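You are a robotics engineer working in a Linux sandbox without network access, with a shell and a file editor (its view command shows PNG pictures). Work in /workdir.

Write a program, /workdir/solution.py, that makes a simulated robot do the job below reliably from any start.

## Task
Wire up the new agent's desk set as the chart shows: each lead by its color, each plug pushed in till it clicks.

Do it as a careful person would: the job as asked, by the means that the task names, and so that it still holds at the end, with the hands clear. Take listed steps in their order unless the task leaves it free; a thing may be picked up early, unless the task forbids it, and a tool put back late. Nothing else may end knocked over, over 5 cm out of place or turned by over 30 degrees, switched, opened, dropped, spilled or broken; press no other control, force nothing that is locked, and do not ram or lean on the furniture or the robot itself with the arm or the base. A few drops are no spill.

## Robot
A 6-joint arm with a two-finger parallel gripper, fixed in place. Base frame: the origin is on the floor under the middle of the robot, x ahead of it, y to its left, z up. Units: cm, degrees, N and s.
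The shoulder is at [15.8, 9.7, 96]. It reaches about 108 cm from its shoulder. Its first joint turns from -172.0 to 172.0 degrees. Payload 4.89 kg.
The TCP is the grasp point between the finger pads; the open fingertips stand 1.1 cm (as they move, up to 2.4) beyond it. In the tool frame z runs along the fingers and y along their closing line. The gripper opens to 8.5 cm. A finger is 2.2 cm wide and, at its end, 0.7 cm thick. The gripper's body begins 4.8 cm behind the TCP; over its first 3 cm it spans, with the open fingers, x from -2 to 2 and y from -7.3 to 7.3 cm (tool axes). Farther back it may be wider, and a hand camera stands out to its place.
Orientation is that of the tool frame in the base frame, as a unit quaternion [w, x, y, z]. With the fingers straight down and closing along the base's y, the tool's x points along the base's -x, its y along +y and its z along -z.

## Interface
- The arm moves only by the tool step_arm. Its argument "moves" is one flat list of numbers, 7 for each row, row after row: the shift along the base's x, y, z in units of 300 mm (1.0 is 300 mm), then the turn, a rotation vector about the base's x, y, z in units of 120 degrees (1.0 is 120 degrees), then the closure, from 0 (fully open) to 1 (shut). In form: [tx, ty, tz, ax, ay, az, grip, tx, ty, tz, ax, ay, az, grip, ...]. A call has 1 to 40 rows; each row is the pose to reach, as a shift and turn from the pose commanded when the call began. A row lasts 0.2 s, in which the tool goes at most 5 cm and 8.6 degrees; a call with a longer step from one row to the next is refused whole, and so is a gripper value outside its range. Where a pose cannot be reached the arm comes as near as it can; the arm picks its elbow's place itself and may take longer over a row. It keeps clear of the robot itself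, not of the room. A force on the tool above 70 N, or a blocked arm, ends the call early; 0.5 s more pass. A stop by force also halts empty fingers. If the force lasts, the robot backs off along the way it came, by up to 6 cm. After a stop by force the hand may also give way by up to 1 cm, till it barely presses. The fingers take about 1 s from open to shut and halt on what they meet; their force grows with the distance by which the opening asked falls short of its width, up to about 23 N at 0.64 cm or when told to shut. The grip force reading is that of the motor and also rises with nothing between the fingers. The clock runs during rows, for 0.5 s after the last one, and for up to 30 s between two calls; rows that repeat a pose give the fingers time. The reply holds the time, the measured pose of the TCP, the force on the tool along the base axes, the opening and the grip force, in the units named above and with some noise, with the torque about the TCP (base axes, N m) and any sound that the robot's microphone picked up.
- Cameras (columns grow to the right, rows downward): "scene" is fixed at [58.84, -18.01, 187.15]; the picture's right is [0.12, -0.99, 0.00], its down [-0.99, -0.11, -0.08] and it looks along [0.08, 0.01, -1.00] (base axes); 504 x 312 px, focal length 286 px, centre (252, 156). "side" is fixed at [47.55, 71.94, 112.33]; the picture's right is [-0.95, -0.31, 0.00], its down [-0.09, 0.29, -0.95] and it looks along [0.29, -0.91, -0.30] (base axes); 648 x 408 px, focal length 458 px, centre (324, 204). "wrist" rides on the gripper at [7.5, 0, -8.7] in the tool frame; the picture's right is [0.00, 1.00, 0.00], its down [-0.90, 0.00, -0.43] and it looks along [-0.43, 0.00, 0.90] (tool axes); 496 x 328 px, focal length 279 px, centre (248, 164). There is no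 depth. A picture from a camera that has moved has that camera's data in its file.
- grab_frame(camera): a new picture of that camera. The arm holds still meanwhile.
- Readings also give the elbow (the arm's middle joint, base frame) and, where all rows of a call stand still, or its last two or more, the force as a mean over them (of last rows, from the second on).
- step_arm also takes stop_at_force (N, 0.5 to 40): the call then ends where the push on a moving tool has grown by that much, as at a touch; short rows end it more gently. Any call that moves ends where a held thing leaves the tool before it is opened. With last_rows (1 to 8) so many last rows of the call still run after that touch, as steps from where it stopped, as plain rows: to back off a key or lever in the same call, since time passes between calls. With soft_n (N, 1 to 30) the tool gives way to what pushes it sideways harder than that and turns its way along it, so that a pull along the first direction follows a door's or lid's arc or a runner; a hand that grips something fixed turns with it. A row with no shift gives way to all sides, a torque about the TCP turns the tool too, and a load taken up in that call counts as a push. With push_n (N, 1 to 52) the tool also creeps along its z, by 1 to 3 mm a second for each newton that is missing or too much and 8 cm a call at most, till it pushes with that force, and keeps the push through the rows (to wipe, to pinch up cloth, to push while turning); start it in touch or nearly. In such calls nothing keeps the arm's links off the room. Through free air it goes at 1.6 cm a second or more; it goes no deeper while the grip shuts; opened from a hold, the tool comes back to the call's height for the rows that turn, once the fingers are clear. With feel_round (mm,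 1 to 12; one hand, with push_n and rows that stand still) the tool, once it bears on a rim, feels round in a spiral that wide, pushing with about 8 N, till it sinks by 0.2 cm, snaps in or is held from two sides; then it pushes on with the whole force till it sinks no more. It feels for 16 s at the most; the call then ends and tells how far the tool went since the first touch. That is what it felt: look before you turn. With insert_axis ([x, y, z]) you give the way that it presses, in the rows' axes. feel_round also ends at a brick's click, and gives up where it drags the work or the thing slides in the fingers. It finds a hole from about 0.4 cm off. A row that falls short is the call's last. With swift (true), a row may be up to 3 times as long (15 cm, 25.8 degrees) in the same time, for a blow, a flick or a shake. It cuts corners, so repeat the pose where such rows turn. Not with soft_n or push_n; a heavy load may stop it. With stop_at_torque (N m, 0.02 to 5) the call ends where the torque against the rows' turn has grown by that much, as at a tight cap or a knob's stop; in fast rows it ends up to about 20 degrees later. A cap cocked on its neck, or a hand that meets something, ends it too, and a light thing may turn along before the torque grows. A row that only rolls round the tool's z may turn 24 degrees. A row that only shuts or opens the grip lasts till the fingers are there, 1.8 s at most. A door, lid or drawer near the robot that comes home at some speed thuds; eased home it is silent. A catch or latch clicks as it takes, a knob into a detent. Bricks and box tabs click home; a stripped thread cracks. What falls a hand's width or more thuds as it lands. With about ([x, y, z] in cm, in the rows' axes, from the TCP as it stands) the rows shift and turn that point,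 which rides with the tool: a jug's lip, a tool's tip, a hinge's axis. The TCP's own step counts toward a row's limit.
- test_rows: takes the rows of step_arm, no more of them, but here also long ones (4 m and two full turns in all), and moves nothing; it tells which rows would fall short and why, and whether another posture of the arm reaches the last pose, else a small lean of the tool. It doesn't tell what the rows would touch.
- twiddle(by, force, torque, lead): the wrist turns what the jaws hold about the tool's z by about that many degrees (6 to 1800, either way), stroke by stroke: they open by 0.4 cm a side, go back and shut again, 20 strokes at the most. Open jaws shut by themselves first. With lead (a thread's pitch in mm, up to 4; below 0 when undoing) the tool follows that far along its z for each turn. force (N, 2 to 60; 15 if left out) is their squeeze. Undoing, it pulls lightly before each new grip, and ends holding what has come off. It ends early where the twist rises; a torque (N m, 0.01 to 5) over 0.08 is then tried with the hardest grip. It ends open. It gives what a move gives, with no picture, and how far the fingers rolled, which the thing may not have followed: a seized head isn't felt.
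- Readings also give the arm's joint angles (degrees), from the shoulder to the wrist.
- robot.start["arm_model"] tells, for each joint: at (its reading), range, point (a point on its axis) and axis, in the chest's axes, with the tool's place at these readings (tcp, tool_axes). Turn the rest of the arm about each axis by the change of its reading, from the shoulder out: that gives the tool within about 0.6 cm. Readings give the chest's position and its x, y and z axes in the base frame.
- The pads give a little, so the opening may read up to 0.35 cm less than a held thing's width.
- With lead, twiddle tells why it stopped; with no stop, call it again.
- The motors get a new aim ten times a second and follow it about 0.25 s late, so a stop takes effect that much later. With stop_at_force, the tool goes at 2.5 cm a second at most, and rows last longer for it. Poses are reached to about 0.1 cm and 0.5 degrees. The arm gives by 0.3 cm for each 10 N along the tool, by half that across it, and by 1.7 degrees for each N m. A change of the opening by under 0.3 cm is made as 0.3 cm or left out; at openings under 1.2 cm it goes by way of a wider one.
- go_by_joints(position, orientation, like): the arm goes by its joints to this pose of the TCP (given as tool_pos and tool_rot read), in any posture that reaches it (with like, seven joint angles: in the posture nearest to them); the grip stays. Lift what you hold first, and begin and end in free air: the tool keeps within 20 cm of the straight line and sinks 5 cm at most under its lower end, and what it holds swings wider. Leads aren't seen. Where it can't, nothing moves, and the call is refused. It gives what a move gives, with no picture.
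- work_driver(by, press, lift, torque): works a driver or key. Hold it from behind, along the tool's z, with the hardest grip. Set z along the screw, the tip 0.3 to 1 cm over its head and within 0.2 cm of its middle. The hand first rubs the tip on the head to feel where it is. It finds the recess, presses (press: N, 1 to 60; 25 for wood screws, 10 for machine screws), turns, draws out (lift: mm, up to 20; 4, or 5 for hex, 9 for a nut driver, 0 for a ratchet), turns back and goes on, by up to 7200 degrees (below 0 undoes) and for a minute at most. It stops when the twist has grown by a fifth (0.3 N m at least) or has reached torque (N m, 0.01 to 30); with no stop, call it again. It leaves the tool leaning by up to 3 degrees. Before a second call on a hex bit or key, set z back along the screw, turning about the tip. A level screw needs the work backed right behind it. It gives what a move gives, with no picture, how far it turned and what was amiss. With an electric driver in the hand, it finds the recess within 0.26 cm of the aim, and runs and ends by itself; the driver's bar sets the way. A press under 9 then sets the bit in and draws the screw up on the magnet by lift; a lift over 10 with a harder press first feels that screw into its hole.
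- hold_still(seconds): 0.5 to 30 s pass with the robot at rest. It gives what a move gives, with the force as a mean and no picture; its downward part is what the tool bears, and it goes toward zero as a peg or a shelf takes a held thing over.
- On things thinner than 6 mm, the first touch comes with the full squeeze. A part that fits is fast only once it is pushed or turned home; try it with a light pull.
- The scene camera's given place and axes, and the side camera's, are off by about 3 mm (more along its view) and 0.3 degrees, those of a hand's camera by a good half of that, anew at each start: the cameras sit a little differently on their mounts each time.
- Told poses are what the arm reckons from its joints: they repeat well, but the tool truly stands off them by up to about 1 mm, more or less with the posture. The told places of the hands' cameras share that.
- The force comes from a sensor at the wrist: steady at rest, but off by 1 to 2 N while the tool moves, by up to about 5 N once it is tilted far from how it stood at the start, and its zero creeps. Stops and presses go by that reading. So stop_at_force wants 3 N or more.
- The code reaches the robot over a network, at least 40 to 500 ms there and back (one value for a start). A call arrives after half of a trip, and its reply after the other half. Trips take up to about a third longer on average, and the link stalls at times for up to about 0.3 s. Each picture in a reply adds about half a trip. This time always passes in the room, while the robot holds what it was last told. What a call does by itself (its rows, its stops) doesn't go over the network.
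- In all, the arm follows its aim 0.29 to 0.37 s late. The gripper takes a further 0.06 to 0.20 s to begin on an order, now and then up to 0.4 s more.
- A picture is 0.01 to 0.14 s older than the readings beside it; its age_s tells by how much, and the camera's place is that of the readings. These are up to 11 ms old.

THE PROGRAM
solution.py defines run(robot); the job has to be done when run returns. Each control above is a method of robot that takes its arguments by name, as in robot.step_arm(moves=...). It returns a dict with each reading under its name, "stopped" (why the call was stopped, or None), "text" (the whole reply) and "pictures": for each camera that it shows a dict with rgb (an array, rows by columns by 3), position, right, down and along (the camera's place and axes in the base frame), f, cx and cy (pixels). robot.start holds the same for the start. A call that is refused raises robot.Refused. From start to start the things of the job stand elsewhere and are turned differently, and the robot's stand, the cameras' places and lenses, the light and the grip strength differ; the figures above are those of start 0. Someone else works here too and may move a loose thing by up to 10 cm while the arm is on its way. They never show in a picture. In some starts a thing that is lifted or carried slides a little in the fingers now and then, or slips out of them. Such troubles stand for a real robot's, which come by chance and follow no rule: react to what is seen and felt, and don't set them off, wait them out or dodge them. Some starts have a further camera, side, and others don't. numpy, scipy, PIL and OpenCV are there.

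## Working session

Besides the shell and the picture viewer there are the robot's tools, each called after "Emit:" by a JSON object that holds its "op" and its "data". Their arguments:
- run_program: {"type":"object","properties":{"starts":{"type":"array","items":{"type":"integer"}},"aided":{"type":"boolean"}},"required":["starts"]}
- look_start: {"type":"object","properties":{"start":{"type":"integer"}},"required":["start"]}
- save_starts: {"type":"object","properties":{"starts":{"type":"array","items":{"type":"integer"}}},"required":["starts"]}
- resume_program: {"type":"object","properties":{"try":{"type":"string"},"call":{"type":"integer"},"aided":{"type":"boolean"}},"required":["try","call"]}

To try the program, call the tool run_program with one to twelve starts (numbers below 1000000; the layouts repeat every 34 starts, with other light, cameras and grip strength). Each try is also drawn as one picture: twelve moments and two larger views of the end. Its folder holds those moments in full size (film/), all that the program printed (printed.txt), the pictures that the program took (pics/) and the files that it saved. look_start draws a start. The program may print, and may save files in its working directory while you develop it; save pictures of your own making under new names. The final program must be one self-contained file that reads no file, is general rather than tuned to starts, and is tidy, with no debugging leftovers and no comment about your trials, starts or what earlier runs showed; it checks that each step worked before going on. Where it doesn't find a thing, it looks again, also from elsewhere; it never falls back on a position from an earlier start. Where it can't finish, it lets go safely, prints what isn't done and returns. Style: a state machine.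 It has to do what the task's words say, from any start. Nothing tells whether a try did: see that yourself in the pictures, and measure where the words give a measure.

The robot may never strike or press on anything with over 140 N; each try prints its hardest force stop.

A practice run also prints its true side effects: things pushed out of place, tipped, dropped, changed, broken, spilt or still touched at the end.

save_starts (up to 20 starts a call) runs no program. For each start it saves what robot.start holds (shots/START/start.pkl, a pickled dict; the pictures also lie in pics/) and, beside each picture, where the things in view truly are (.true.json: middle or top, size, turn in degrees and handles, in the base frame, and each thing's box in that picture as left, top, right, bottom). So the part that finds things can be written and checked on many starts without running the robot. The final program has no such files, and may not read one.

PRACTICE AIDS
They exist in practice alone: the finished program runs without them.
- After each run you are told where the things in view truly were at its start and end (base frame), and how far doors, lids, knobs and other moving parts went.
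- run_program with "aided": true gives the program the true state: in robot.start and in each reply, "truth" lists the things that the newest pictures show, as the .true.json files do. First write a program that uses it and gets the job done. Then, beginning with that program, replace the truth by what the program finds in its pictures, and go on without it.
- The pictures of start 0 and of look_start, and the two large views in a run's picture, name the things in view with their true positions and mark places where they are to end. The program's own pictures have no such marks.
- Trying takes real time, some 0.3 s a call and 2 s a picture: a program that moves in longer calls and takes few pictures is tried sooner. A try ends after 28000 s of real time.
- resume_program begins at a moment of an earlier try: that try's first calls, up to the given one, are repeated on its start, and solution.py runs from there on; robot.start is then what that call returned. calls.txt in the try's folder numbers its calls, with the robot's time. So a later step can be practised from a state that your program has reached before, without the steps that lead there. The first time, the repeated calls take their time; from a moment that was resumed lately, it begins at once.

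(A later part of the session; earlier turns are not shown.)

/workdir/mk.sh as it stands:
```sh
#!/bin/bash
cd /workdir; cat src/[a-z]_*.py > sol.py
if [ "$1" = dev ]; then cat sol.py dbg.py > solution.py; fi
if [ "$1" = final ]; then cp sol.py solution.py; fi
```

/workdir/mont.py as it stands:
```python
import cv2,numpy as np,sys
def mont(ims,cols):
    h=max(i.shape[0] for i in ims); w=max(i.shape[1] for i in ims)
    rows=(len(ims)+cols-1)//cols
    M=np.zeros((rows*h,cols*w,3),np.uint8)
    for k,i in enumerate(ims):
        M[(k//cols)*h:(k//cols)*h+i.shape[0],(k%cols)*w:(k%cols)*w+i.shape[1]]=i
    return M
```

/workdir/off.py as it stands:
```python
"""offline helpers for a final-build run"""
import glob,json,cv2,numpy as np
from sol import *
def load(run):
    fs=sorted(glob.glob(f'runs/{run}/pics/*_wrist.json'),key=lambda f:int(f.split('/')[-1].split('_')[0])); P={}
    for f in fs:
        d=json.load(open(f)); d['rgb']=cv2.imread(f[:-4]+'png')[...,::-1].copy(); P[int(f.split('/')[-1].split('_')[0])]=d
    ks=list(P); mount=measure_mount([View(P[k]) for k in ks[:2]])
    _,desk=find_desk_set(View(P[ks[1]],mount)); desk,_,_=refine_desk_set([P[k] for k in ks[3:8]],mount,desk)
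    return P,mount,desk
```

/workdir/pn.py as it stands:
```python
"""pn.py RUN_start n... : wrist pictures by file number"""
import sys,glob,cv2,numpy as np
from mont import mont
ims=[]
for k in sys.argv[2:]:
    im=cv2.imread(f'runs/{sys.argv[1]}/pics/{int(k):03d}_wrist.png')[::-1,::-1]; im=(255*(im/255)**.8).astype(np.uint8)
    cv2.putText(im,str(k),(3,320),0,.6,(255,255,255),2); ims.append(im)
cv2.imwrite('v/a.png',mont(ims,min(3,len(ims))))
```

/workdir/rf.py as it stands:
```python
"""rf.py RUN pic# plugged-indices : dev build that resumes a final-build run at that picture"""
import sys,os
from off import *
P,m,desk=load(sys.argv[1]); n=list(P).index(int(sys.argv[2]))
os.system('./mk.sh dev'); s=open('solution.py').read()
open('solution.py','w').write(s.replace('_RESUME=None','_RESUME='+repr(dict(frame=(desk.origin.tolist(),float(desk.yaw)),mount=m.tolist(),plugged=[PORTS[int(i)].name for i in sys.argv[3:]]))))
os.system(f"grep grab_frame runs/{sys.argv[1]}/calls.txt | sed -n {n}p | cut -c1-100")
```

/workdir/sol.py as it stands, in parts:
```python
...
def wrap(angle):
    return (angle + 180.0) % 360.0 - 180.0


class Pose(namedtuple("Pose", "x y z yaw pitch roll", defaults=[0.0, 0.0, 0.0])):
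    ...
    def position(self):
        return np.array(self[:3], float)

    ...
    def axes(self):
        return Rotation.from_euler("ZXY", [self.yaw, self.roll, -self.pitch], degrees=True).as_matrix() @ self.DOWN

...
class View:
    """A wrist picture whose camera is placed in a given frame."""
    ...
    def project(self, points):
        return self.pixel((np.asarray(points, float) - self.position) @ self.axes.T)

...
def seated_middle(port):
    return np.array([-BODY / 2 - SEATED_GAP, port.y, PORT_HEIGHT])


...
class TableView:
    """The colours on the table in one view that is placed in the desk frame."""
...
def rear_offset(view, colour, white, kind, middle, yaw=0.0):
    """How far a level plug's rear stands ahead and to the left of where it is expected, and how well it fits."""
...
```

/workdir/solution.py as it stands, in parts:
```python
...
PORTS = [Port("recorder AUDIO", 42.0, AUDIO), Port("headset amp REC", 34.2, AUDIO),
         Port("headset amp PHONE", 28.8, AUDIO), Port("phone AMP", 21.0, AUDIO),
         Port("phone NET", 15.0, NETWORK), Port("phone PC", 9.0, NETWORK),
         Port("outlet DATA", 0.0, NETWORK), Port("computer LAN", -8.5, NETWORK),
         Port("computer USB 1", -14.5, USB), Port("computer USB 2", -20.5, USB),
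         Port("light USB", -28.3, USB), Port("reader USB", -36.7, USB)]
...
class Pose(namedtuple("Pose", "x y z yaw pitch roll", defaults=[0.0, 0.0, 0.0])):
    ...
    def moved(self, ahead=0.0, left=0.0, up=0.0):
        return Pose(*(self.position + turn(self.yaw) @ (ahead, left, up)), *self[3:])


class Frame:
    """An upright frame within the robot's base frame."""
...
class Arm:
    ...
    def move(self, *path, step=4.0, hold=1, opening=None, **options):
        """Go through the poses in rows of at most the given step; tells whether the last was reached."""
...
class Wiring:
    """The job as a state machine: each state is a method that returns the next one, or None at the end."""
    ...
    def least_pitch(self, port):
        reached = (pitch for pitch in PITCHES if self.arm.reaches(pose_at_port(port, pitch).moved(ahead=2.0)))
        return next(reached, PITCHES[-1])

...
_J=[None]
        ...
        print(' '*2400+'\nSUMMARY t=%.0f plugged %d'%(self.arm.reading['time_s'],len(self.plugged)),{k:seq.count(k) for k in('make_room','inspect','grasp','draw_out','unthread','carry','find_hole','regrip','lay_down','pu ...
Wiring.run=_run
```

```bash
cd /workdir && cut -c1-170 runs/039_start314351/printed.txt | grep -v '^ *$' | grep -v 'choose\|survey' | head -64
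```

```text
      TILT -3.8 lift 0.09 (-21.28 18.92) ['red(-21.3 18.9 -134 f0.92)', 'red(-21.4 18.9 -132 f0.81)'] None
      TILT -2.0 lift 0.12 (-21.27 18.94) ['red(-21.3 18.9 -134 f0.92)', 'red(-21.3 18.8 -135 f0.91)'] None
1057 #6 inspect [0.1s] red(-21.3 18.9 -134 f0.92) -> headset amp REC grip (-20.74 19.48 2.76 -134.20 18.00) cord=False open 2.3 cost 0.0
      fingers 0.9 at z 0.10 -> z 0.09 w 1.48 F (-0.20 0.69 0.12)
      fingers 0.0 at z 0.09 -> z 0.09 w 1.48 F (-0.15 0.64 0.06)
1066 #6 grasp [0.0s] tipz 0.09 w 1.48 
      rear y=34.3 0.00 0.00 fit 0.88
1080 #7 carry [0.2s] seat (-2.33 34.23 5.33 0.00 18.13) w 1.52
      call (-4.15 34.21 5.34) F (-0.50 -1.90 -0.30) w 1.52 8.0  
      call (-3.07 34.32 5.28) F (-6.57 0.77 2.31) w 1.52 13.0  
1085 #7 find_hole [0.0s] 
      call (-2.17 34.31 5.31) F (-9.50 0.50 1.97) w 1.48 12.930591921575841  snap
      call (-2.17 34.31 5.30) F (-8.00 1.00 1.80) w 1.48 None  
1088 #7 press_home [0.0s] 
1092 #7 release [0.0s] 
      rear y=34.2 0.04 0.08 fit 0.90
      rear y=28.8 0.08 0.04 fit 0.96
      rear y=21.0 0.08 0.08 fit 0.95
      rear y=15.0 0.16 0.04 fit 0.96
      rear y=9.0 0.04 0.08 fit 0.94
      rear y=0.0 0.12 0.04 fit 0.97
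      rear y=-8.5 0.00 0.16 fit 0.94
1103 #14 check_ports [1.2s] 
The plug in the computer LAN port is not surely home; pressing it again.
      call (-3.05 -8.48 8.93) F (-0.23 -1.38 0.39) w 3.48 None  
      call (-2.42 -8.56 4.96) F (-0.30 -1.70 -0.20) w 3.48 5.0  
      call (-2.43 -8.48 4.92) F (-0.78 0.27 0.16) w 1.52 None  
      fingers 0.0 at z 2.32 -> z 2.28 w 1.52 F (-0.78 0.27 0.16)
1110 #14 regrip [0.0s] 
      call (-2.38 -8.46 4.94) F (-12.59 1.00 1.70) w 1.52 18.520436637931525  
      call (-2.37 -8.47 4.95) F (-20.35 2.92 2.87) w 1.52 11.71059872347819  
      call (-2.38 -8.47 4.93) F (-7.90 1.10 1.10) w 1.52 None  
1115 #14 press_home [0.0s] 
1118 #14 release [0.0s] 
      rear y=-8.5 0.04 0.00 fit 0.95
      rear y=-14.5 0.12 0.00 fit 0.97
      rear y=-20.5 0.00 0.00 fit 0.96
      rear y=-28.3 0.08 0.04 fit 0.97
      rear y=-36.7 0.12 0.00 fit 0.96
      rear y=42.0 0.08 0.04 fit 0.96
1131 #20 check_ports [1.1s] 
1135 #20 park [0.0s] 
All twelve plugs have clicked home.
1135 #20 report [0.0s] 
SUMMARY t=1135 plugged 12 {'inspect': 1, 'grasp': 1, 'carry': 1, 'find_hole': 1, 'regrip': 1} []
```

```bash
cd /workdir && python rf.py 035_start314351 751 0 2 3 4 5 6 7 8 9 10 11 && python - <<'E'
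s=open('solution.py').read()
s=s.replace("Wiring.run=_run","""
_fh=Wiring.find_hole; _K=[0]
def find_hole(self):
    _K[0]+=1; print('find_hole no',_K[0])
    if _K[0]==1: self.seat=self.seat.moved(ahead=1.0,left=1.2)
    if _K[0]==2: self.arm.move(self.arm.pose,stop_at_force=50.0)
    _N[0]='find_hole'; r=_fh(self); _N[0]=''; print(' ->',r.__name__); return r
Wiring.find_hole=find_hole
def locate_set(self):
    _J[0]=self
    self.arm.frame=Frame(*_RESUME['frame']); self.arm.mount=np.array(_RESUME['mount']); self.plugged={p:0 for p in PORTS if p.name in _RESUME['plugged']}
    self.colours=dict(zip(PORTS,'red red green green blue yellow blue yellow purple orange purple orange'.split())); self.pitches={p:self.least_pitch(p) for p in PORTS}; return self.survey
Wiring.locate_set=locate_set
""")
open('solution.py','w').write(s)
E
```

```text
697 1037.5 s grab_frame
```

Emit:
{"op": "resume_program", "data": {"try": "035_start314351", "call": 696}}

```text
start 314351: the program ran to its end; ended at 1249 s after 163 calls; force stops 0; side effects: none; picture: runs/040_start314351/film.png
truly, at the start (base frame, cm): red lead middle [61.6, 1.3, 74.4]; red plug middle [73.7, 3.8, 74.5], turned -92.0 degrees; red plug middle [71.9, -2.0, 74.5], turned -91.0 degrees; green lead middle [50.8, 8.8, 74.3]; green plug middle [62.4, 8.7, 74.5], turned -105.0 degrees; green plug middle [60.8, 3.0, 74.6], turned -108.0 degrees; blue lead middle [62.0, -19.8, 74.3]; blue plug middle [73.3, -22.5, 74.6], turned -119.0 degrees; blue plug middle [70.4, -27.8, 74.6], turned -119.0 degrees; yellow lead middle [57.1, -4.9, 74.4]; yellow plug middle [67.8, -5.8, 74.7], turned -115.0 degrees; yellow plug middle [67.3, -11.7, 74.6], turned -112.0 degrees; purple lead middle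 [60.6, -57.0, 74.3]; purple plug middle [68.1, -48.4, 74.5], turned -56.0 degrees; purple plug middle [71.4, -53.3, 74.5], turned -56.0 degrees; orange lead middle [54.8, -42.5, 74.3]
truly, at the end (base frame, cm): red lead middle [65.3, 15.6, 75.7]; red plug middle [75.3, 21.5, 77.3], turned -90.0 degrees; red plug middle [75.3, 13.7, 77.3], turned -90.0 degrees; green lead middle [64.3, 4.5, 75.8]; green plug middle [75.3, 8.3, 77.3], turned -90.0 degrees; green plug middle [75.3, 0.5, 77.3], turned -90.0 degrees; blue lead middle [64.7, -13.0, 75.7]; blue plug middle [75.3, -5.5, 77.3], turned -90.0 degrees; blue plug middle [75.3, -20.5, 77.3], turned -90.0 degrees; yellow lead middle [65.0, -19.9, 75.9]; yellow plug middle [75.3, -11.5, 77.3], turned -90.0 degrees; yellow plug middle [75.3, -29.0, 77.3], turned -90.0 degrees; purple lead middle [64.6, -41.9, 75.7]; purple plug middle [75.1, -35.0, 77.3], turned -90.0 degrees; purple plug middle [75.1, -48.8, 77.3], turned -90.0 degrees; orange lead middle [64.8, -49.1, 75.8]
ged by as much as was aske 
      call (-3.58 35.35 5.25) F (-13.70 -2.50 1.60) w 1.12 None  
      call (-3.57 35.37 5.14) F (-1.80 -1.80 -0.30) w 1.12 8.0 stopped in row 2: the force on the tool changed by as much as was aske 
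      call (-3.58 35.41 5.04) F (-1.90 -2.00 -0.70) w 1.12 8.0 stopped in row 2: the force on the tool changed by as much as was aske 
      call (-3.57 35.41 5.06) F (-2.00 -1.70 -0.40) w 1.12 8.0 stopped in row 2: the force on the tool changed by as much as was aske 
      call (-3.56 35.41 5.08) F (-2.20 -2.00 -0.30) w 1.12 13.0 stopped in row 6: the force on the tool changed by as much as was aske 
      call (-3.53 35.41 5.09) F (-10.20 -1.90 1.20) w 1.12 None  
      call (-3.54 35.41 5.11) F (-2.90 -2.40 0.50) w 1.12 8.0 stopped in row 2: the force on the tool changed by as much as was aske 
      call (-3.55 35.40 5.55) F (-3.50 -1.90 1.20) w 1.12 8.0 stopped in row 2: the force on the tool changed by as much as was aske 
      call (-3.54 35.39 5.51) F (-10.00 -2.60 -0.90) w 1.12 8.0  
      call (-4.19 35.42 5.66) F (0.50 -2.70 -0.60) w 1.12 None  
 -> lay_down
      TILT -3.9 lift 0.22 (-5.36 34.24) ['red(-5.2 34.1 -42 f0.92)', 'red(-5.1 34.2 -44 f0.88)'] None
      fingers 0.0 at z 0.21 -> z 0.21 w 1.52 F (-0.07 -1.66 0.59)
      rear y=34.2 0.08 0.00 fit 0.88
find_hole no 2
The robot refused a call: 50.0 is not a number from 0.5 to 40
      TILT -1.5 lift 0.22 (-4.48 32.37) ['red(-4.4 32.2 -49 f0.90)', 'red(-4.2 32.3 -50 f0.86)'] None
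      fingers 0.0 at z 0.16 -> z 0.16 w 1.52 F (-0.81 -1.65 1.02)
      rear y=34.2 0.12 0.04 fit 0.87
find_hole no 3
      call (-4.58 34.21 5.46) F (-0.50 -2.80 0.30) w 1.52 8.0  
      call (-3.41 34.30 5.36) F (-6.29 0.62 -1.06) w 1.52 13.0  
 -> press_home
      call (-2.42 34.30 5.34) F (-7.89 0.66 -0.21) w 1.52 13.210758142925217  snap
      rear y=34.2 0.08 0.08 fit 0.89
      rear y=28.8 0.08 0.04 fit 0.96
      rear y=21.0 0.12 0.08 fit 0.96
      rear y=15.0 0.12 0.04 fit 0.96
      rear y=9.0 0.04 0.08 fit 0.94
      rear y=0.0 0.12 0.00 fit 0.97
      rear y=-8.5 0.04 0.16 fit 0.94
The plug in the computer LAN port is not surely home; pressing it again.
      fingers 0.0 at z 2.34 -> z 2.32 w 1.52 F (-1.07 -0.08 0.41)
      rear y=-8.5 0.04 0.00 fit 0.95
      rear y=-14.5 0.08 0.04 fit 0.97
      rear y=-20.5 0.00 0.00 fit 0.96
      rear y=-28.3 0.08 0.04 fit 0.97
      rear y=-36.7 0.08 0.00 fit 0.96
      rear y=42.0 0.12 0.08 fit 0.96
All twelve plugs have clicked home.
```

```bash
cd /workdir && ./mk.sh final && cp -r src src_041 && awk 'length>120' solution.py; grep -nE '_LOG|pickle|open\(' solution.py; python -m pyflakes solution.py 2>&1 | head; python -c "
import random
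random.seed(15)
for lays in ([21,22,1,2,14,0,4,5,6,8,10,11],[21,2,12,15,17,18,19,20,23,24,25,26],[21,22,28,29,31,32,33,3,13,16,1,14]):
  out=[]
  for lay in lays:
    while True:
        s=random.randrange(100000,999999)
        if s%34==lay: out.append(s);break
  print(out)
"
```

```text
python3.13: No module named pyflakes
[316391, 334242, 981513, 659874, 162296, 811206, 158682, 887915, 733862, 711866, 437760, 278403]
[323973, 214134, 350416, 661791, 625515, 989112, 619601, 735610, 199875, 145442, 536239, 889160]
[448855, 120076, 238878, 468073, 322691, 132326, 606491, 885839, 352899, 114188, 613327, 107012]
```

Emit:
{"op": "run_program", "data": {"starts": [316391,334242,981513,659874,162296,811206,158682,887915,733862,711866,437760,278403]}}

```text
start 316391: the program ran to its end; ended at 982 s after 523 calls; force stops 0; side effects: none; picture: runs/041_start316391/film.png
truly, at the start (base frame, cm): red lead middle [61.6, 1.3, 74.4]; red plug middle [73.7, 3.8, 74.5], turned -92.0 degrees; red plug middle [71.9, -2.0, 74.5], turned -91.0 degrees; green lead middle [50.8, 8.8, 74.3]; green plug middle [62.4, 8.7, 74.5], turned -105.0 degrees; green plug middle [60.8, 3.0, 74.6], turned -108.0 degrees; blue lead middle [62.0, -19.8, 74.3]; blue plug middle [73.3, -22.5, 74.6], turned -119.0 degrees; blue plug middle [70.4, -27.8, 74.6], turned -119.0 degrees; yellow lead middle [57.1, -4.9, 74.4]; yellow plug middle [67.8, -5.8, 74.7], turned -115.0 degrees; yellow plug middle [67.3, -11.7, 74.6], turned -112.0 degrees; purple lead middle [60.6, -57.0, 74.3]; purple plug middle [68.1, -48.4, 74.5], turned -56.0 degrees; purple plug middle [71.4, -53.3, 74.5], turned -56.0 degrees; orange lead middle [54.8, -42.5, 74.3]
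truly, at the end (base frame, cm): red lead middle [65.0, 16.2, 75.4]; red plug middle [75.3, 21.5, 77.3], turned -90.0 degrees; red plug middle [75.3, 13.7, 77.3], turned -90.0 degrees; green lead middle [64.3, 4.6, 75.7]; green plug middle [75.3, 8.3, 77.3], turned -90.0 degrees; green plug middle [75.3, 0.5, 77.3], turned -90.0 degrees; blue lead middle [65.1, -15.0, 76.0]; blue plug middle [75.3, -5.5, 77.3], turned -90.0 degrees; blue plug middle [75.3, -20.5, 77.3], turned -90.0 degrees; yellow lead middle [65.3, -18.7, 76.1]; yellow plug middle [75.3, -11.5, 77.3], turned -90.0 degrees; yellow plug middle [75.3, -29.0, 77.3], turned -91.0 degrees; purple lead middle [64.6, -41.9, 75.7]; purple plug middle [75.1, -35.0, 77.3], turned -90.0 degrees; purple plug middle [75.1, -48.8, 77.3], turned -90.0 degrees; orange lead middle [64.8, -49.1, 75.8]
The plug in the phone PC port is not surely home; pressing it again.
The plug in the phone AMP port is not surely home; pressing it again.
All twelve plugs have clicked home.

start 334242: the program ran to its end; ended at 1377 s after 983 calls; force stops 0; side effects: none; picture: runs/041_start334242/film.png
truly, at the start (base frame, cm): red lead middle [61.8, 0.0, 74.3]; red plug middle [71.5, 6.4, 74.5], turned -72.0 degrees; red plug middle [73.3, 0.7, 74.5], turned -72.0 degrees; green lead middle [49.2, 10.3, 74.3]; green plug middle [60.8, 9.2, 74.5], turned -110.0 degrees; green plug middle [58.7, 3.6, 74.6], turned -110.0 degrees; blue lead middle [54.6, -17.7, 74.5]; blue plug middle [66.0, -19.7, 74.7], turned -115.0 degrees; blue plug middle [63.5, -25.1, 74.6], turned -115.0 degrees; yellow lead middle [58.1, -12.4, 74.3]; yellow plug middle [68.0, -6.5, 74.6], turned -74.0 degrees; yellow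 plug middle [69.7, -12.3, 74.6], turned -74.0 degrees; purple lead middle [58.7, -57.6, 74.3]; purple plug middle [69.9, -55.9, 74.5], turned -97.0 degrees; purple plug middle [69.2, -61.9, 74.5], turned -97.0 degrees; orange lead middle [54.2, -36.2, 74.3]
truly, at the end (base frame, cm): red lead middle [64.3, 17.0, 75.7]; red plug middle [75.3, 21.5, 77.3], turned -89.0 degrees; red plug middle [75.3, 13.7, 77.3], turned -90.0 degrees; green lead middle [64.4, 3.0, 76.2]; green plug middle [75.3, 8.3, 77.3], turned -90.0 degrees; green plug middle [75.3, 0.5, 77.3], turned -90.0 degrees; blue lead middle [64.7, -13.0, 75.7]; blue plug middle [75.3, -5.5, 77.3], turned -90.0 degrees; blue plug middle [75.3, -20.5, 77.3], turned -90.0 degrees; yellow lead middle [64.9, -20.3, 75.8]; yellow plug middle [75.3, -11.5, 77.3], turned -90.0 degrees; yellow plug middle [75.3, -29.0, 77.3], turned -90.0 degrees; purple lead middle [64.6, -41.9, 75.7]; purple plug middle [75.1, -35.0, 77.3], turned -90.0 degrees; purple plug middle [75.1, -48.8, 77.3], turned -90.0 degrees; orange lead middle [64.8, -49.1, 75.8]
The grip on the green lead did not hold; trying anew.
The grip on the green lead did not hold; trying anew.
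The grip on the green lead did not hold; trying anew.
The grip on the green lead did not hold; trying anew.
The grip on the green lead did not hold; trying anew.
The green lead has slipped out of the fingers; looking for it.
The plug in the headset amp PHONE port is not surely home; pressing it again.
All twelve plugs have clicked home.

start 981513: the program ran to its end; ended at 997 s after 606 calls; force stops 0; side effects: none; picture: runs/041_start981513/film.png
truly, at the start (base frame, cm): red lead middle [61.9, -6.4, 74.4]; red plug middle [73.1, -3.5, 74.6], turned -88.0 degrees; red plug middle [73.1, -9.4, 74.5], turned -91.0 degrees; green lead middle [62.0, -0.6, 74.4]; green plug middle [71.5, 6.1, 74.5], turned -70.0 degrees; green plug middle [73.6, 0.5, 74.5], turned -71.0 degrees; blue lead middle [49.0, -32.4, 74.4]; blue plug middle [58.4, -25.5, 74.6], turned -70.0 degrees; blue plug middle [60.5, -31.3, 74.8], turned -69.0 degrees; yellow lead middle [55.4, -22.3, 74.3]; yellow plug middle [63.4, -14.2, 74.6], turned -57.0 degrees; yellow plug middle [66.6, -19.2, 74.6], turned -57.0 degrees; purple lead middle [48.2, -62.0, 74.3]; purple plug middle [55.6, -53.4, 74.5], turned -56.0 degrees; purple plug middle [59.0, -58.4, 74.5], turned -56.0 degrees; orange lead middle [55.9, -34.3, 74.3]
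truly, at the end (base frame, cm): red lead middle [65.5, 9.3, 75.6]; red plug middle [75.3, 16.5, 77.3], turned -90.0 degrees; red plug middle [75.3, 8.7, 77.3], turned -90.0 degrees; green lead middle [65.4, 0.8, 75.9]; green plug middle [75.3, 3.3, 77.3], turned 90.0 degrees; green plug middle [75.3, -4.5, 77.3], turned 90.0 degrees; blue lead middle [64.7, -18.1, 75.7]; blue plug middle [75.3, -10.5, 77.3], turned -90.0 degrees; blue plug middle [75.3, -25.5, 77.3], turned -90.0 degrees; yellow lead middle [65.0, -25.1, 75.7]; yellow plug middle [75.3, -16.5, 77.3], turned -90.0 degrees; yellow plug middle [75.3, -34.0, 77.3], turned -90.0 degrees; purple lead middle [64.6, -46.9, 75.7]; purple plug middle [75.1, -40.0, 77.3], turned -90.0 degrees; purple plug middle [75.1, -53.8, 77.3], turned -90.0 degrees; orange lead middle [64.8, -54.1, 75.8]
The grip on the red lead did not hold; trying anew.
The grip on the red lead did not hold; trying anew.
The plug in the phone NET port is not surely home; pressing it again.
All twelve plugs have clicked home.

start 659874: the program ran to its end; ended at 847 s after 465 calls; force stops 0; side effects: none; picture: runs/041_start659874/film.png
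truly, at the start (base frame, cm): red lead middle [62.1, 2.9, 74.3]; red plug middle [73.7, 3.1, 74.5], turned -104.0 degrees; red plug middle [72.3, -2.7, 74.5], turned -104.0 degrees; green lead middle [63.2, 22.9, 74.3]; green plug middle [74.4, 20.0, 74.5], turned -119.0 degrees; green plug middle [71.5, 14.8, 74.5], turned -119.0 degrees; blue lead middle [54.9, -29.0, 74.3]; blue plug middle [65.1, -23.6, 74.7], turned -77.0 degrees; blue plug middle [66.5, -29.4, 74.6], turned -77.0 degrees; yellow lead middle [65.6, -23.9, 74.3]; yellow plug middle [72.9, -14.9, 74.6], turned -54.0 degrees; yellow plug middle [76.4, -19.7, 74.6], turned -54.0 degrees; purple lead middle [55.4, -58.6, 74.3]; purple plug middle [63.3, -50.5, 74.5], turned -60.0 degrees; purple plug middle [66.3, -55.7, 74.5], turned -60.0 degrees; orange lead middle [60.4, -36.9, 74.3]
truly, at the end (base frame, cm): red lead middle [69.4, 13.6, 75.8]; red plug middle [80.3, 16.5, 77.3], turned -90.0 degrees; red plug middle [80.3, 8.7, 77.3], turned -90.0 degrees; green lead middle [69.3, -0.6, 75.8]; green plug middle [80.4, 3.3, 77.3], turned -90.0 degrees; green plug middle [80.4, -4.5, 77.3], turned -90.0 degrees; blue lead middle [69.7, -17.9, 75.7]; blue plug middle [80.3, -10.5, 77.3], turned -90.0 degrees; blue plug middle [80.3, -25.5, 77.3], turned -90.0 degrees; yellow lead middle [70.0, -25.3, 75.7]; yellow plug middle [80.3, -16.5, 77.3], turned -90.0 degrees; yellow plug middle [80.3, -34.0, 77.3], turned -90.0 degrees; purple lead middle [69.6, -46.9, 75.8]; purple plug middle [80.1, -40.0, 77.3], turned -90.0 degrees; purple plug middle [80.1, -53.8, 77.3], turned -90.0 degrees; orange lead middle [69.8, -54.1, 75.7]
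All twelve plugs have clicked home.

start 162296: the program ran to its end; ended at 1469 s after 912 calls; force stops 0; side effects: none; picture: runs/041_start162296/film.png
truly, at the start (base frame, cm): red lead middle [58.8, -5.8, 74.3]; red plug middle [68.3, 0.9, 74.5], turned -70.0 degrees; red plug middle [70.4, -4.7, 74.5], turned -70.0 degrees; green lead middle [47.1, 12.8, 74.3]; green plug middle [58.5, 10.9, 74.5], turned -115.0 degrees; green plug middle [56.0, 5.4, 74.5], turned -115.0 degrees; blue lead middle [60.3, -19.4, 74.4]; blue plug middle [70.3, -25.0, 74.7], turned -132.0 degrees; blue plug middle [66.5, -29.2, 74.7], turned -132.0 degrees; yellow lead middle [61.0, -21.3, 74.4]; yellow plug middle [69.7, -13.7, 74.7], turned -64.0 degrees; yellow plug middle [72.3, -19.1, 74.6], turned -65.0 degrees; purple lead middle [53.1, -61.6, 74.3]; purple plug middle [60.2, -52.7, 74.5], turned -54.0 degrees; purple plug middle [63.7, -57.5, 74.5], turned -54.0 degrees; orange lead middle [56.8, -48.5, 74.3]
truly, at the end (base frame, cm): red lead middle [64.3, 12.6, 75.8]; red plug middle [75.3, 16.5, 77.3], turned -90.0 degrees; red plug middle [75.3, 8.7, 77.3], turned -90.0 degrees; green lead middle [64.4, -1.4, 75.7]; green plug middle [75.4, 3.3, 77.3], turned -90.0 degrees; green plug middle [75.3, -4.5, 77.3], turned -90.0 degrees; blue lead middle [65.3, -18.8, 75.4]; blue plug middle [75.3, -10.5, 77.3], turned -90.0 degrees; blue plug middle [75.3, -25.5, 77.3], turned -90.0 degrees; yellow lead middle [68.9, -21.0, 76.4]; yellow plug middle [75.3, -16.5, 77.3], turned -90.0 degrees; yellow plug middle [75.3, -34.0, 77.3], turned -90.0 degrees; purple lead middle [64.9, -46.3, 75.8]; purple plug middle [75.1, -40.0, 77.3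], turned -90.0 degrees; purple plug middle [75.1, -53.8, 77.3], turned -90.0 degrees; orange lead middle [64.8, -54.1, 75.7]
The grip on the blue lead did not hold; trying anew.
The grip on the blue lead did not hold; trying anew.
The plug in the phone NET port is not surely home; pressing it again.
The blue lead is caught; putting it back.
The blue lead is caught; putting it back.
The plug in the computer LAN port is not surely home; pressing it again.
The plug in the phone PC port is not surely home; pressing it again.
The plug in the phone PC port is not surely home; pressing it again.
All twelve plugs have clicked home.

start 811206: the program ran to its end; ended at 846 s after 490 calls; force stops 0; side effects: none; picture: runs/041_start811206/film.png
truly, at the start (base frame, cm): red lead middle [66.0, 7.6, 74.3]; red plug middle [77.1, 10.7, 74.5], turned -89.0 degrees; red plug middle [77.2, 4.7, 74.5], turned -89.0 degrees; green lead middle [61.8, 23.3, 74.3]; green plug middle [73.3, 24.3, 74.5], turned -100.0 degrees; green plug middle [72.3, 18.4, 74.5], turned -100.0 degrees; blue lead middle [61.6, -22.4, 74.3]; blue plug middle [72.8, -19.5, 74.6], turned -90.0 degrees; blue plug middle [72.7, -25.5, 74.6], turned -90.0 degrees; yellow lead middle [71.7, -5.1, 74.3]; yellow plug middle [82.3, -0.6, 74.6], turned -82.0 degrees; yellow plug middle [83.1, -6.6, 74.6], turned -82.0 degrees; purple lead middle [68.5, -54.6, 74.3]; purple plug middle [79.2, -50.6, 74.5], turned -85.0 degrees; purple plug middle [79.7, -56.6, 74.5], turned -85.0 degrees; orange lead middle [60.6, -39.0, 74.3]
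truly, at the end (base frame, cm): red lead middle [74.3, 22.4, 75.8]; red plug middle [85.4, 26.5, 77.3], turned -90.0 degrees; red plug middle [85.4, 18.7, 77.3], turned -90.0 degrees; green lead middle [74.5, 9.1, 75.8]; green plug middle [85.4, 13.3, 77.3], turned -90.0 degrees; green plug middle [85.3, 5.5, 77.3], turned -90.0 degrees; blue lead middle [74.7, -8.0, 75.8]; blue plug middle [85.3, -0.5, 77.3], turned -90.0 degrees; blue plug middle [85.3, -15.6, 77.3], turned -90.0 degrees; yellow lead middle [75.0, -15.3, 75.7]; yellow plug middle [85.3, -6.5, 77.3], turned -90.0 degrees; yellow plug middle [85.3, -24.0, 77.3], turned -90.0 degrees; purple lead middle [74.6, -36.9, 75.7]; purple plug middle [85.1, -30.1, 77.3], turned -90.0 degrees; purple plug middle [85.1, -43.9, 77.3], turned -90.0 degrees; orange lead middle [74.8, -44.2, 75.8]
All twelve plugs have clicked home.

start 158682: the program ran to its end; ended at 816 s after 510 calls; force stops 0; side effects: none; picture: runs/041_start158682/film.png
truly, at the start (base frame, cm): red lead middle [60.3, -11.9, 74.3]; red plug middle [70.6, -5.3, 74.5], turned -72.0 degrees; red plug middle [71.1, -11.6, 74.5], turned -66.0 degrees; green lead middle [56.5, 11.9, 74.3]; green plug middle [67.9, 9.8, 74.5], turned -115.0 degrees; green plug middle [65.3, 4.4, 74.5], turned -115.0 degrees; blue lead middle [55.9, -29.9, 74.3]; blue plug middle [65.7, -23.7, 74.6], turned -73.0 degrees; blue plug middle [67.4, -29.5, 74.6], turned -73.0 degrees; yellow lead middle [57.6, -19.0, 74.4]; yellow plug middle [66.0, -10.5, 74.6], turned -58.0 degrees; yellow plug middle [68.5, -16.2, 74.6], turned -59.0 degrees; purple lead middle [58.5, -60.7, 74.3]; purple plug middle [67.1, -53.2, 74.5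], turned -64.0 degrees; purple plug middle [69.7, -58.6, 74.5], turned -64.0 degrees; orange lead middle [55.5, -47.9, 74.3]
truly, at the end (base frame, cm): red lead middle [64.3, 12.7, 75.8]; red plug middle [75.3, 16.5, 77.3], turned -90.0 degrees; red plug middle [75.4, 8.7, 77.3], turned -90.0 degrees; green lead middle [64.3, -0.5, 75.8]; green plug middle [75.3, 3.3, 77.3], turned -90.0 degrees; green plug middle [75.3, -4.5, 77.3], turned -90.0 degrees; blue lead middle [64.7, -18.0, 75.8]; blue plug middle [75.3, -10.6, 77.3], turned -90.0 degrees; blue plug middle [75.3, -25.6, 77.3], turned -90.0 degrees; yellow lead middle [65.0, -25.1, 75.7]; yellow plug middle [75.3, -16.5, 77.3], turned -90.0 degrees; yellow plug middle [75.3, -34.1, 77.3], turned -90.0 degrees; purple lead middle [64.6, -47.0, 75.7]; purple plug middle [75.1, -40.1, 77.3], turned -90.0 degrees; purple plug middle [75.1, -53.9, 77.3], turned -90.0 degrees; orange lead middle [64.8, -54.2, 75.8]
The plug in the phone PC port is not surely home; pressing it again.
All twelve plugs have clicked home.

start 887915: the program ran to its end; ended at 684 s after 453 calls; force stops 0; side effects: none; picture: runs/041_start887915/film.png
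truly, at the start (base frame, cm): red lead middle [45.1, -10.8, 74.3]; red plug middle [56.7, -9.5, 74.5], turned -98.0 degrees; red plug middle [55.8, -15.4, 74.6], turned -98.0 degrees; green lead middle [50.0, 11.1, 74.3]; green plug middle [61.3, 8.9, 74.5], turned -116.0 degrees; green plug middle [58.7, 3.5, 74.5], turned -116.0 degrees; blue lead middle [52.3, -29.9, 74.3]; blue plug middle [63.8, -28.9, 74.6], turned -100.0 degrees; blue plug middle [62.8, -34.8, 74.6], turned -100.0 degrees; yellow lead middle [56.0, -17.8, 74.3]; yellow plug middle [67.2, -13.5, 74.6], turned -106.0 degrees; yellow plug middle [65.6, -19.3, 74.6], turned -106.0 degrees; purple lead middle [52.3, -62.2, 74.3]; purple plug middle [63.4, -59.7, 74.5], turned -93.0 degrees; purple plug middle [63.1, -65.7, 74.5], turned -93.0 degrees; orange lead middle [45.6, -45.0, 74.3]
truly, at the end (base frame, cm): red lead middle [59.3, 7.5, 75.8]; red plug middle [70.3, 11.5, 77.3], turned -90.0 degrees; red plug middle [70.3, 3.7, 77.3], turned -90.0 degrees; green lead middle [59.3, -5.7, 75.8]; green plug middle [70.3, -1.7, 77.3], turned -90.0 degrees; green plug middle [70.3, -9.5, 77.3], turned -90.0 degrees; blue lead middle [59.7, -23.0, 75.8]; blue plug middle [70.3, -15.5, 77.3], turned -90.0 degrees; blue plug middle [70.3, -30.5, 77.3], turned -90.0 degrees; yellow lead middle [60.6, -32.0, 75.7]; yellow plug middle [70.3, -21.5, 77.3], turned -90.0 degrees; yellow plug middle [70.3, -39.0, 77.3], turned -90.0 degrees; purple lead middle [59.6, -51.9, 75.7]; purple plug middle [70.1, -45.0, 77.3], turned -90.0 degrees; purple plug middle [70.1, -58.8, 77.3], turned -90.0 degrees; orange lead middle [59.8, -59.1, 75.8]
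All twelve plugs have clicked home.

start 733862: the program ran to its end; ended at 873 s after 526 calls; force stops 0; side effects: none; picture: runs/041_start733862/film.png
truly, at the start (base frame, cm): red lead middle [49.4, -7.7, 74.3]; red plug middle [60.3, -3.7, 74.5], turned -85.0 degrees; red plug middle [60.9, -9.7, 74.5], turned -85.0 degrees; green lead middle [46.6, 7.4, 74.3]; green plug middle [57.7, 11.0, 74.5], turned -87.0 degrees; green plug middle [58.0, 5.0, 74.5], turned -87.0 degrees; blue lead middle [51.0, -32.2, 74.3]; blue plug middle [62.6, -31.8, 74.6], turned -102.0 degrees; blue plug middle [61.2, -37.8, 74.6], turned -107.0 degrees; yellow lead middle [53.6, -24.3, 74.3]; yellow plug middle [64.8, -20.9, 74.6], turned -85.0 degrees; yellow plug middle [64.7, -26.7, 74.6], turned -88.0 degrees; purple lead middle [53.0, -62.5, 74.3]; purple plug middle [64.2, -64.7, 74.5], turned -116.0 degrees; purple plug middle [61.6, -70.0, 74.5], turned -116.0 degrees; orange lead middle [49.3, -46.3, 74.3]
truly, at the end (base frame, cm): red lead middle [59.3, 7.5, 75.8]; red plug middle [70.4, 11.5, 77.3], turned -90.0 degrees; red plug middle [70.3, 3.7, 77.3], turned -90.0 degrees; green lead middle [59.4, -5.9, 75.7]; green plug middle [70.3, -1.7, 77.3], turned -90.0 degrees; green plug middle [70.3, -9.5, 77.3], turned -90.0 degrees; blue lead middle [59.7, -23.0, 75.7]; blue plug middle [70.3, -15.5, 77.3], turned -90.0 degrees; blue plug middle [70.3, -30.5, 77.3], turned -90.0 degrees; yellow lead middle [60.3, -30.7, 75.8]; yellow plug middle [70.3, -21.5, 77.3], turned -90.0 degrees; yellow plug middle [70.3, -39.0, 77.3], turned -90.0 degrees; purple lead middle [59.6, -51.9, 75.8]; purple plug middle [70.1, -45.0, 77.3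], turned -90.0 degrees; purple plug middle [70.1, -58.8, 77.3], turned -90.0 degrees; orange lead middle [59.8, -59.1, 75.9]
All twelve plugs have clicked home.

start 711866: the program ran to its end; ended at 896 s after 466 calls; force stops 0; side effects: none; picture: runs/041_start711866/film.png
truly, at the start (base frame, cm): red lead middle [50.4, -10.1, 74.3]; red plug middle [61.5, -13.4, 74.5], turned -122.0 degrees; red plug middle [58.4, -18.5, 74.5], turned -122.0 degrees; green lead middle [53.1, 6.3, 74.3]; green plug middle [64.6, 8.1, 74.5], turned -96.0 degrees; green plug middle [64.0, 2.2, 74.5], turned -96.0 degrees; blue lead middle [54.4, -31.5, 74.4]; blue plug middle [65.4, -35.1, 74.6], turned -124.0 degrees; blue plug middle [62.2, -40.2, 74.6], turned -123.0 degrees; yellow lead middle [55.3, -23.7, 74.3]; yellow plug middle [67.1, -22.3, 74.6], turned -95.0 degrees; yellow plug middle [65.6, -27.7, 74.6], turned -97.0 degrees; purple lead middle [57.3, -67.4, 74.3]; purple plug middle [68.5, -65.2, 74.5], turned -94.0 degrees; purple plug middle [68.0, -71.2, 74.5], turned -94.0 degrees; orange lead middle [53.0, -44.3, 74.3]
truly, at the end (base frame, cm): red lead middle [59.3, 2.7, 75.8]; red plug middle [70.3, 6.5, 77.3], turned -90.0 degrees; red plug middle [70.3, -1.3, 77.3], turned -90.0 degrees; green lead middle [59.3, -10.7, 75.8]; green plug middle [70.3, -6.7, 77.3], turned -90.0 degrees; green plug middle [70.3, -14.5, 77.3], turned -90.0 degrees; blue lead middle [59.7, -28.0, 75.8]; blue plug middle [70.3, -20.5, 77.3], turned -90.0 degrees; blue plug middle [70.3, -35.5, 77.3], turned -90.0 degrees; yellow lead middle [60.0, -35.3, 75.7]; yellow plug middle [70.3, -26.5, 77.3], turned -90.0 degrees; yellow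 plug middle [70.3, -44.0, 77.3], turned -90.0 degrees; purple lead middle [59.6, -56.9, 75.8]; purple plug middle [70.1, -50.0, 77.3], turned -90.0 degrees; purple plug middle [70.1, -63.8, 77.3], turned -90.0 degrees; orange lead middle [59.8, -64.1, 75.9]
All twelve plugs have clicked home.

start 437760: the program ran to its end; ended at 763 s after 509 calls; force stops 0; side effects: none; picture: runs/041_start437760/film.png
truly, at the start (base frame, cm): red lead middle [59.3, 0.5, 74.3]; red plug middle [68.8, 7.2, 74.5], turned -69.0 degrees; red plug middle [70.8, 1.6, 74.5], turned -70.0 degrees; green lead middle [57.9, 29.3, 74.3]; green plug middle [69.3, 27.3, 74.5], turned -115.0 degrees; green plug middle [66.8, 21.9, 74.5], turned -115.0 degrees; blue lead middle [51.7, -19.8, 74.3]; blue plug middle [62.1, -14.6, 74.6], turned -79.0 degrees; blue plug middle [63.2, -20.5, 74.6], turned -79.0 degrees; yellow lead middle [56.4, -5.3, 74.5]; yellow plug middle [68.5, -4.7, 74.6], turned -99.0 degrees; yellow plug middle [66.0, -10.4, 74.6], turned -98.0 degrees; purple lead middle [59.3, -55.6, 74.3]; purple plug middle [66.8, -47.1, 74.5], turned -57.0 degrees; purple plug middle [70.1, -52.1, 74.5], turned -57.0 degrees; orange lead middle [56.4, -41.5, 74.3]
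truly, at the end (base frame, cm): red lead middle [64.3, 22.6, 75.8]; red plug middle [75.3, 26.5, 77.3], turned -90.0 degrees; red plug middle [75.3, 18.7, 77.3], turned -90.0 degrees; green lead middle [64.3, 9.3, 75.7]; green plug middle [75.3, 13.3, 77.3], turned -90.0 degrees; green plug middle [75.3, 5.5, 77.3], turned -90.0 degrees; blue lead middle [64.7, -8.0, 75.8]; blue plug middle [75.3, -0.5, 77.3], turned -90.0 degrees; blue plug middle [75.3, -15.5, 77.3], turned -90.0 degrees; yellow lead middle [65.0, -15.2, 75.7]; yellow plug middle [75.3, -6.5, 77.3], turned -90.0 degrees; yellow plug middle [75.3, -24.0, 77.3], turned -90.0 degrees; purple lead middle [64.6, -36.8, 75.7]; purple plug middle [75.1, -30.0, 77.3], turned -90.0 degrees; purple plug middle [75.1, -43.8, 77.3], turned -90.0 degrees; orange lead middle [65.1, -44.6, 75.8]
The yellow lead has slipped out of the fingers; looking for it.
All twelve plugs have clicked home.

start 278403: the program ran to its end; ended at 851 s after 558 calls; force stops 0; side effects: none; picture: runs/041_start278403/film.png
truly, at the start (base frame, cm): red lead middle [60.7, -6.7, 74.3]; red plug middle [71.9, -3.9, 74.5], turned -91.0 degrees; red plug middle [71.8, -9.9, 74.5], turned -91.0 degrees; green lead middle [63.9, 11.0, 74.3]; green plug middle [75.5, 10.6, 74.5], turned -107.0 degrees; green plug middle [73.8, 4.8, 74.5], turned -107.0 degrees; blue lead middle [54.9, -30.7, 74.4]; blue plug middle [63.8, -23.2, 74.7], turned -65.0 degrees; blue plug middle [66.3, -28.7, 74.6], turned -65.0 degrees; yellow lead middle [61.1, -23.0, 74.3]; yellow plug middle [69.4, -14.9, 74.6], turned -61.0 degrees; yellow plug middle [72.3, -20.2, 74.6], turned -61.0 degrees; purple lead middle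 [51.9, -52.4, 74.2]; purple plug middle [63.0, -50.3, 74.5], turned -95.0 degrees; purple plug middle [62.5, -56.3, 74.5], turned -95.0 degrees; orange lead middle [64.1, -39.0, 74.3]
truly, at the end (base frame, cm): red lead middle [69.3, 12.5, 75.8]; red plug middle [80.3, 16.5, 77.3], turned -90.0 degrees; red plug middle [80.3, 8.7, 77.3], turned -90.0 degrees; green lead middle [69.5, -0.6, 75.8]; green plug middle [80.3, 3.3, 77.3], turned -90.0 degrees; green plug middle [80.3, -4.5, 77.3], turned -90.0 degrees; blue lead middle [70.3, -18.2, 75.8]; blue plug middle [80.3, -10.5, 77.3], turned -90.0 degrees; blue plug middle [80.3, -25.5, 77.3], turned -90.0 degrees; yellow lead middle [70.0, -25.2, 75.7]; yellow plug middle [80.3, -16.5, 77.3], turned -90.0 degrees; yellow plug middle [80.3, -34.0, 77.3], turned -90.0 degrees; purple lead middle [69.6, -46.8, 75.8]; purple plug middle [80.1, -40.0, 77.3], turned -90.0 degrees; purple plug middle [80.1, -53.8, 77.3], turned -90.0 degrees; orange lead middle [69.8, -54.1, 75.7]
The plug in the phone NET port is not surely home; pressing it again.
All twelve plugs have clicked home.
```

```bash
cd /workdir && cat > orv.py <<'E'
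"""orv.py RUN : for each try the last close-ups of the two orange ports"""
import sys,glob,cv2,numpy as np
from multiprocessing import Pool
from off import *
from mont import mont
def one(d):
    P,m,desk=load(d.split('/')[-1]); V=[View(p,m,desk) for p in P.values()]; out=[]
    for port in (PORTS[9],PORTS[11]):
        v=[v for v in V if abs(v.position[1]-port.y)<1.0 and v.position[2]<20][-1]
        c=v.project(seated_middle(port)); im=cv2.getRectSubPix(v.rgb[...,::-1].copy(),(110,140),(float(c[0]),float(c[1])+10))[::-1,::-1]
        im=cv2.resize((255*(im/255)**.8).astype(np.uint8),(160,204),interpolation=cv2.INTER_CUBIC)
        r=rear_offset(v,'orange',TableView(v,4.0,()).white,port.kind,seated_middle(port))
        cv2.putText(im,'%s %+.2f'%(d.split('start')[1],r[0]),(3,198),0,.5,(255,255,255),1); out.append(im)
    return out
with Pool(4) as p: ims=sum(p.map(one,sorted(glob.glob(f'runs/{sys.argv[1]}_start*'))),[])
cv2.imwrite('v/b.png',mont(ims,8))
E
python orv.py 041
```

```text
(no output)
```

View /workdir/v/b.png

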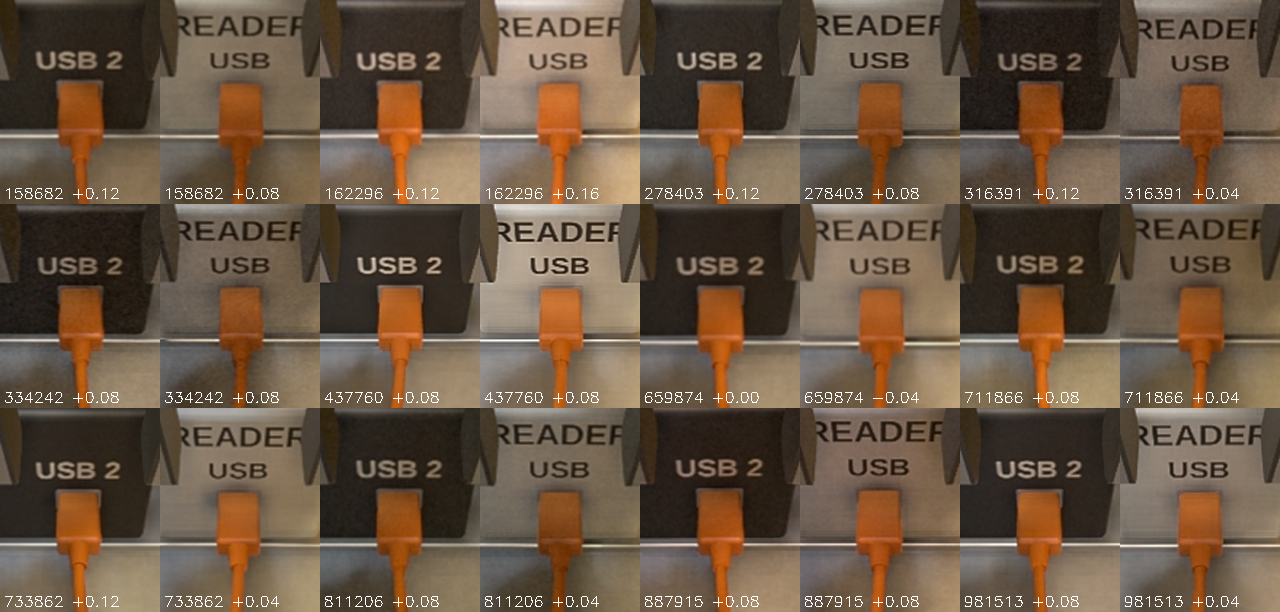

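```bash
cd /workdir && python - <<'E'
from off import *
for s in ('334242','162296'):
    P,m,desk=load('041_start'+s); out=[]
    for k,p in P.items():
        v=View(p,m,desk); x,y,z=v.position
        if z<20 and k>30:
            yaw=np.degrees(np.arctan2(v.axes[0,0]*-1,v.axes[0,1]))
            c=v.position+v.axes[2]*(z-1)/-v.axes[2,2]
            out.append('%d(%.0f,%.0f,%s)'%(k,c[0],c[1],'P' if z<13 else '%.0f'%wrap(yaw+180)))
        elif out and out[-1]!='|': out.append('|')
    # keep the first look of each group and the port visits
    groups=' '.join(out).split('|')
    print(s,' | '.join(' '.join([w for i,w in enumerate(g.split()) if i==0 or 'P' in w]) for g in groups))
E
```

```text
334242 48(-3,28,-164) 64(-4,42,P) | 100(-1,21,153) 116(-4,34,P) | 182(-4,-36,173) 197(-4,-14,P) | 229(-6,-41,121) 244(-4,-28,P) | 276(-19,-17,-174) 290(-4,-37,P) | 322(-21,-11,-87) 336(-4,-20,P) | 367(-5,9,-164) | 439(-9,0,166) 452(-4,15,P) | 484(-11,-6,142) 497(-4,0,P) | 529(-18,9,-173) 543(-4,-8,P) | 575(-20,15,-93) 592(-4,9,P) | 624(-22,38,-19) | 650(-13,34,152) | 687(-12,34,150) | 726(-12,34,155) | 766(-12,35,152) | 804(-12,34,151) | 842(-12,34,149) 858(-5,29,P) | 898(-15,36,-174) | 934(-19,30,-177) 948(-4,21,P) | 961(-16,36,-179) | 983(-22,34,-109) 997(-4,29,P)
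162296 49(-6,27,-160) 66(-4,42,P) | 91(-5,21,140) 107(-4,34,P) | 164(-7,-20,-155) 179(-4,-37,P) | 202(-9,-14,-127) 217(-4,-20,P) | 241(-21,-31,-161) 255(-4,-14,P) | 287(-19,-39,94) | 320(-22,-37,122) 334(-4,-28,P) | 386(-19,4,158) | 428(-12,7,177) 445(-4,-8,P) | 476(-11,15,-123) 489(-5,9,P) | 548(-7,10,-138) 561(-4,15,P) | 626(-16,34,170) | 658(-5,16,-137) | 687(-19,33,-180) 701(-4,21,P) | 716(-16,39,-128) | 742(-13,34,-143) 755(-5,29,P) | 767(-4,15,-159) | 793(-5,15,-148) 806(-7,15,P) | 852(-8,-7,92) | 873(-7,-6,106) | 894(-9,-6,90) 907(-4,0,P)
```

```bash
cd /workdir && python pn.py 041_start334242 624 650 687 766 842 898 && cp v/a.png v/c.png && python pn.py 041_start162296 548 658 767 793 852 894 && python -c "
import cv2,numpy as np
a=np.vstack([cv2.imread('v/c.png'),cv2.imread('v/a.png')]); cv2.imwrite('v/a.png',cv2.resize(a,None,fx=.8,fy=.8,interpolation=cv2.INTER_AREA))"
```

```text
(no output)
```

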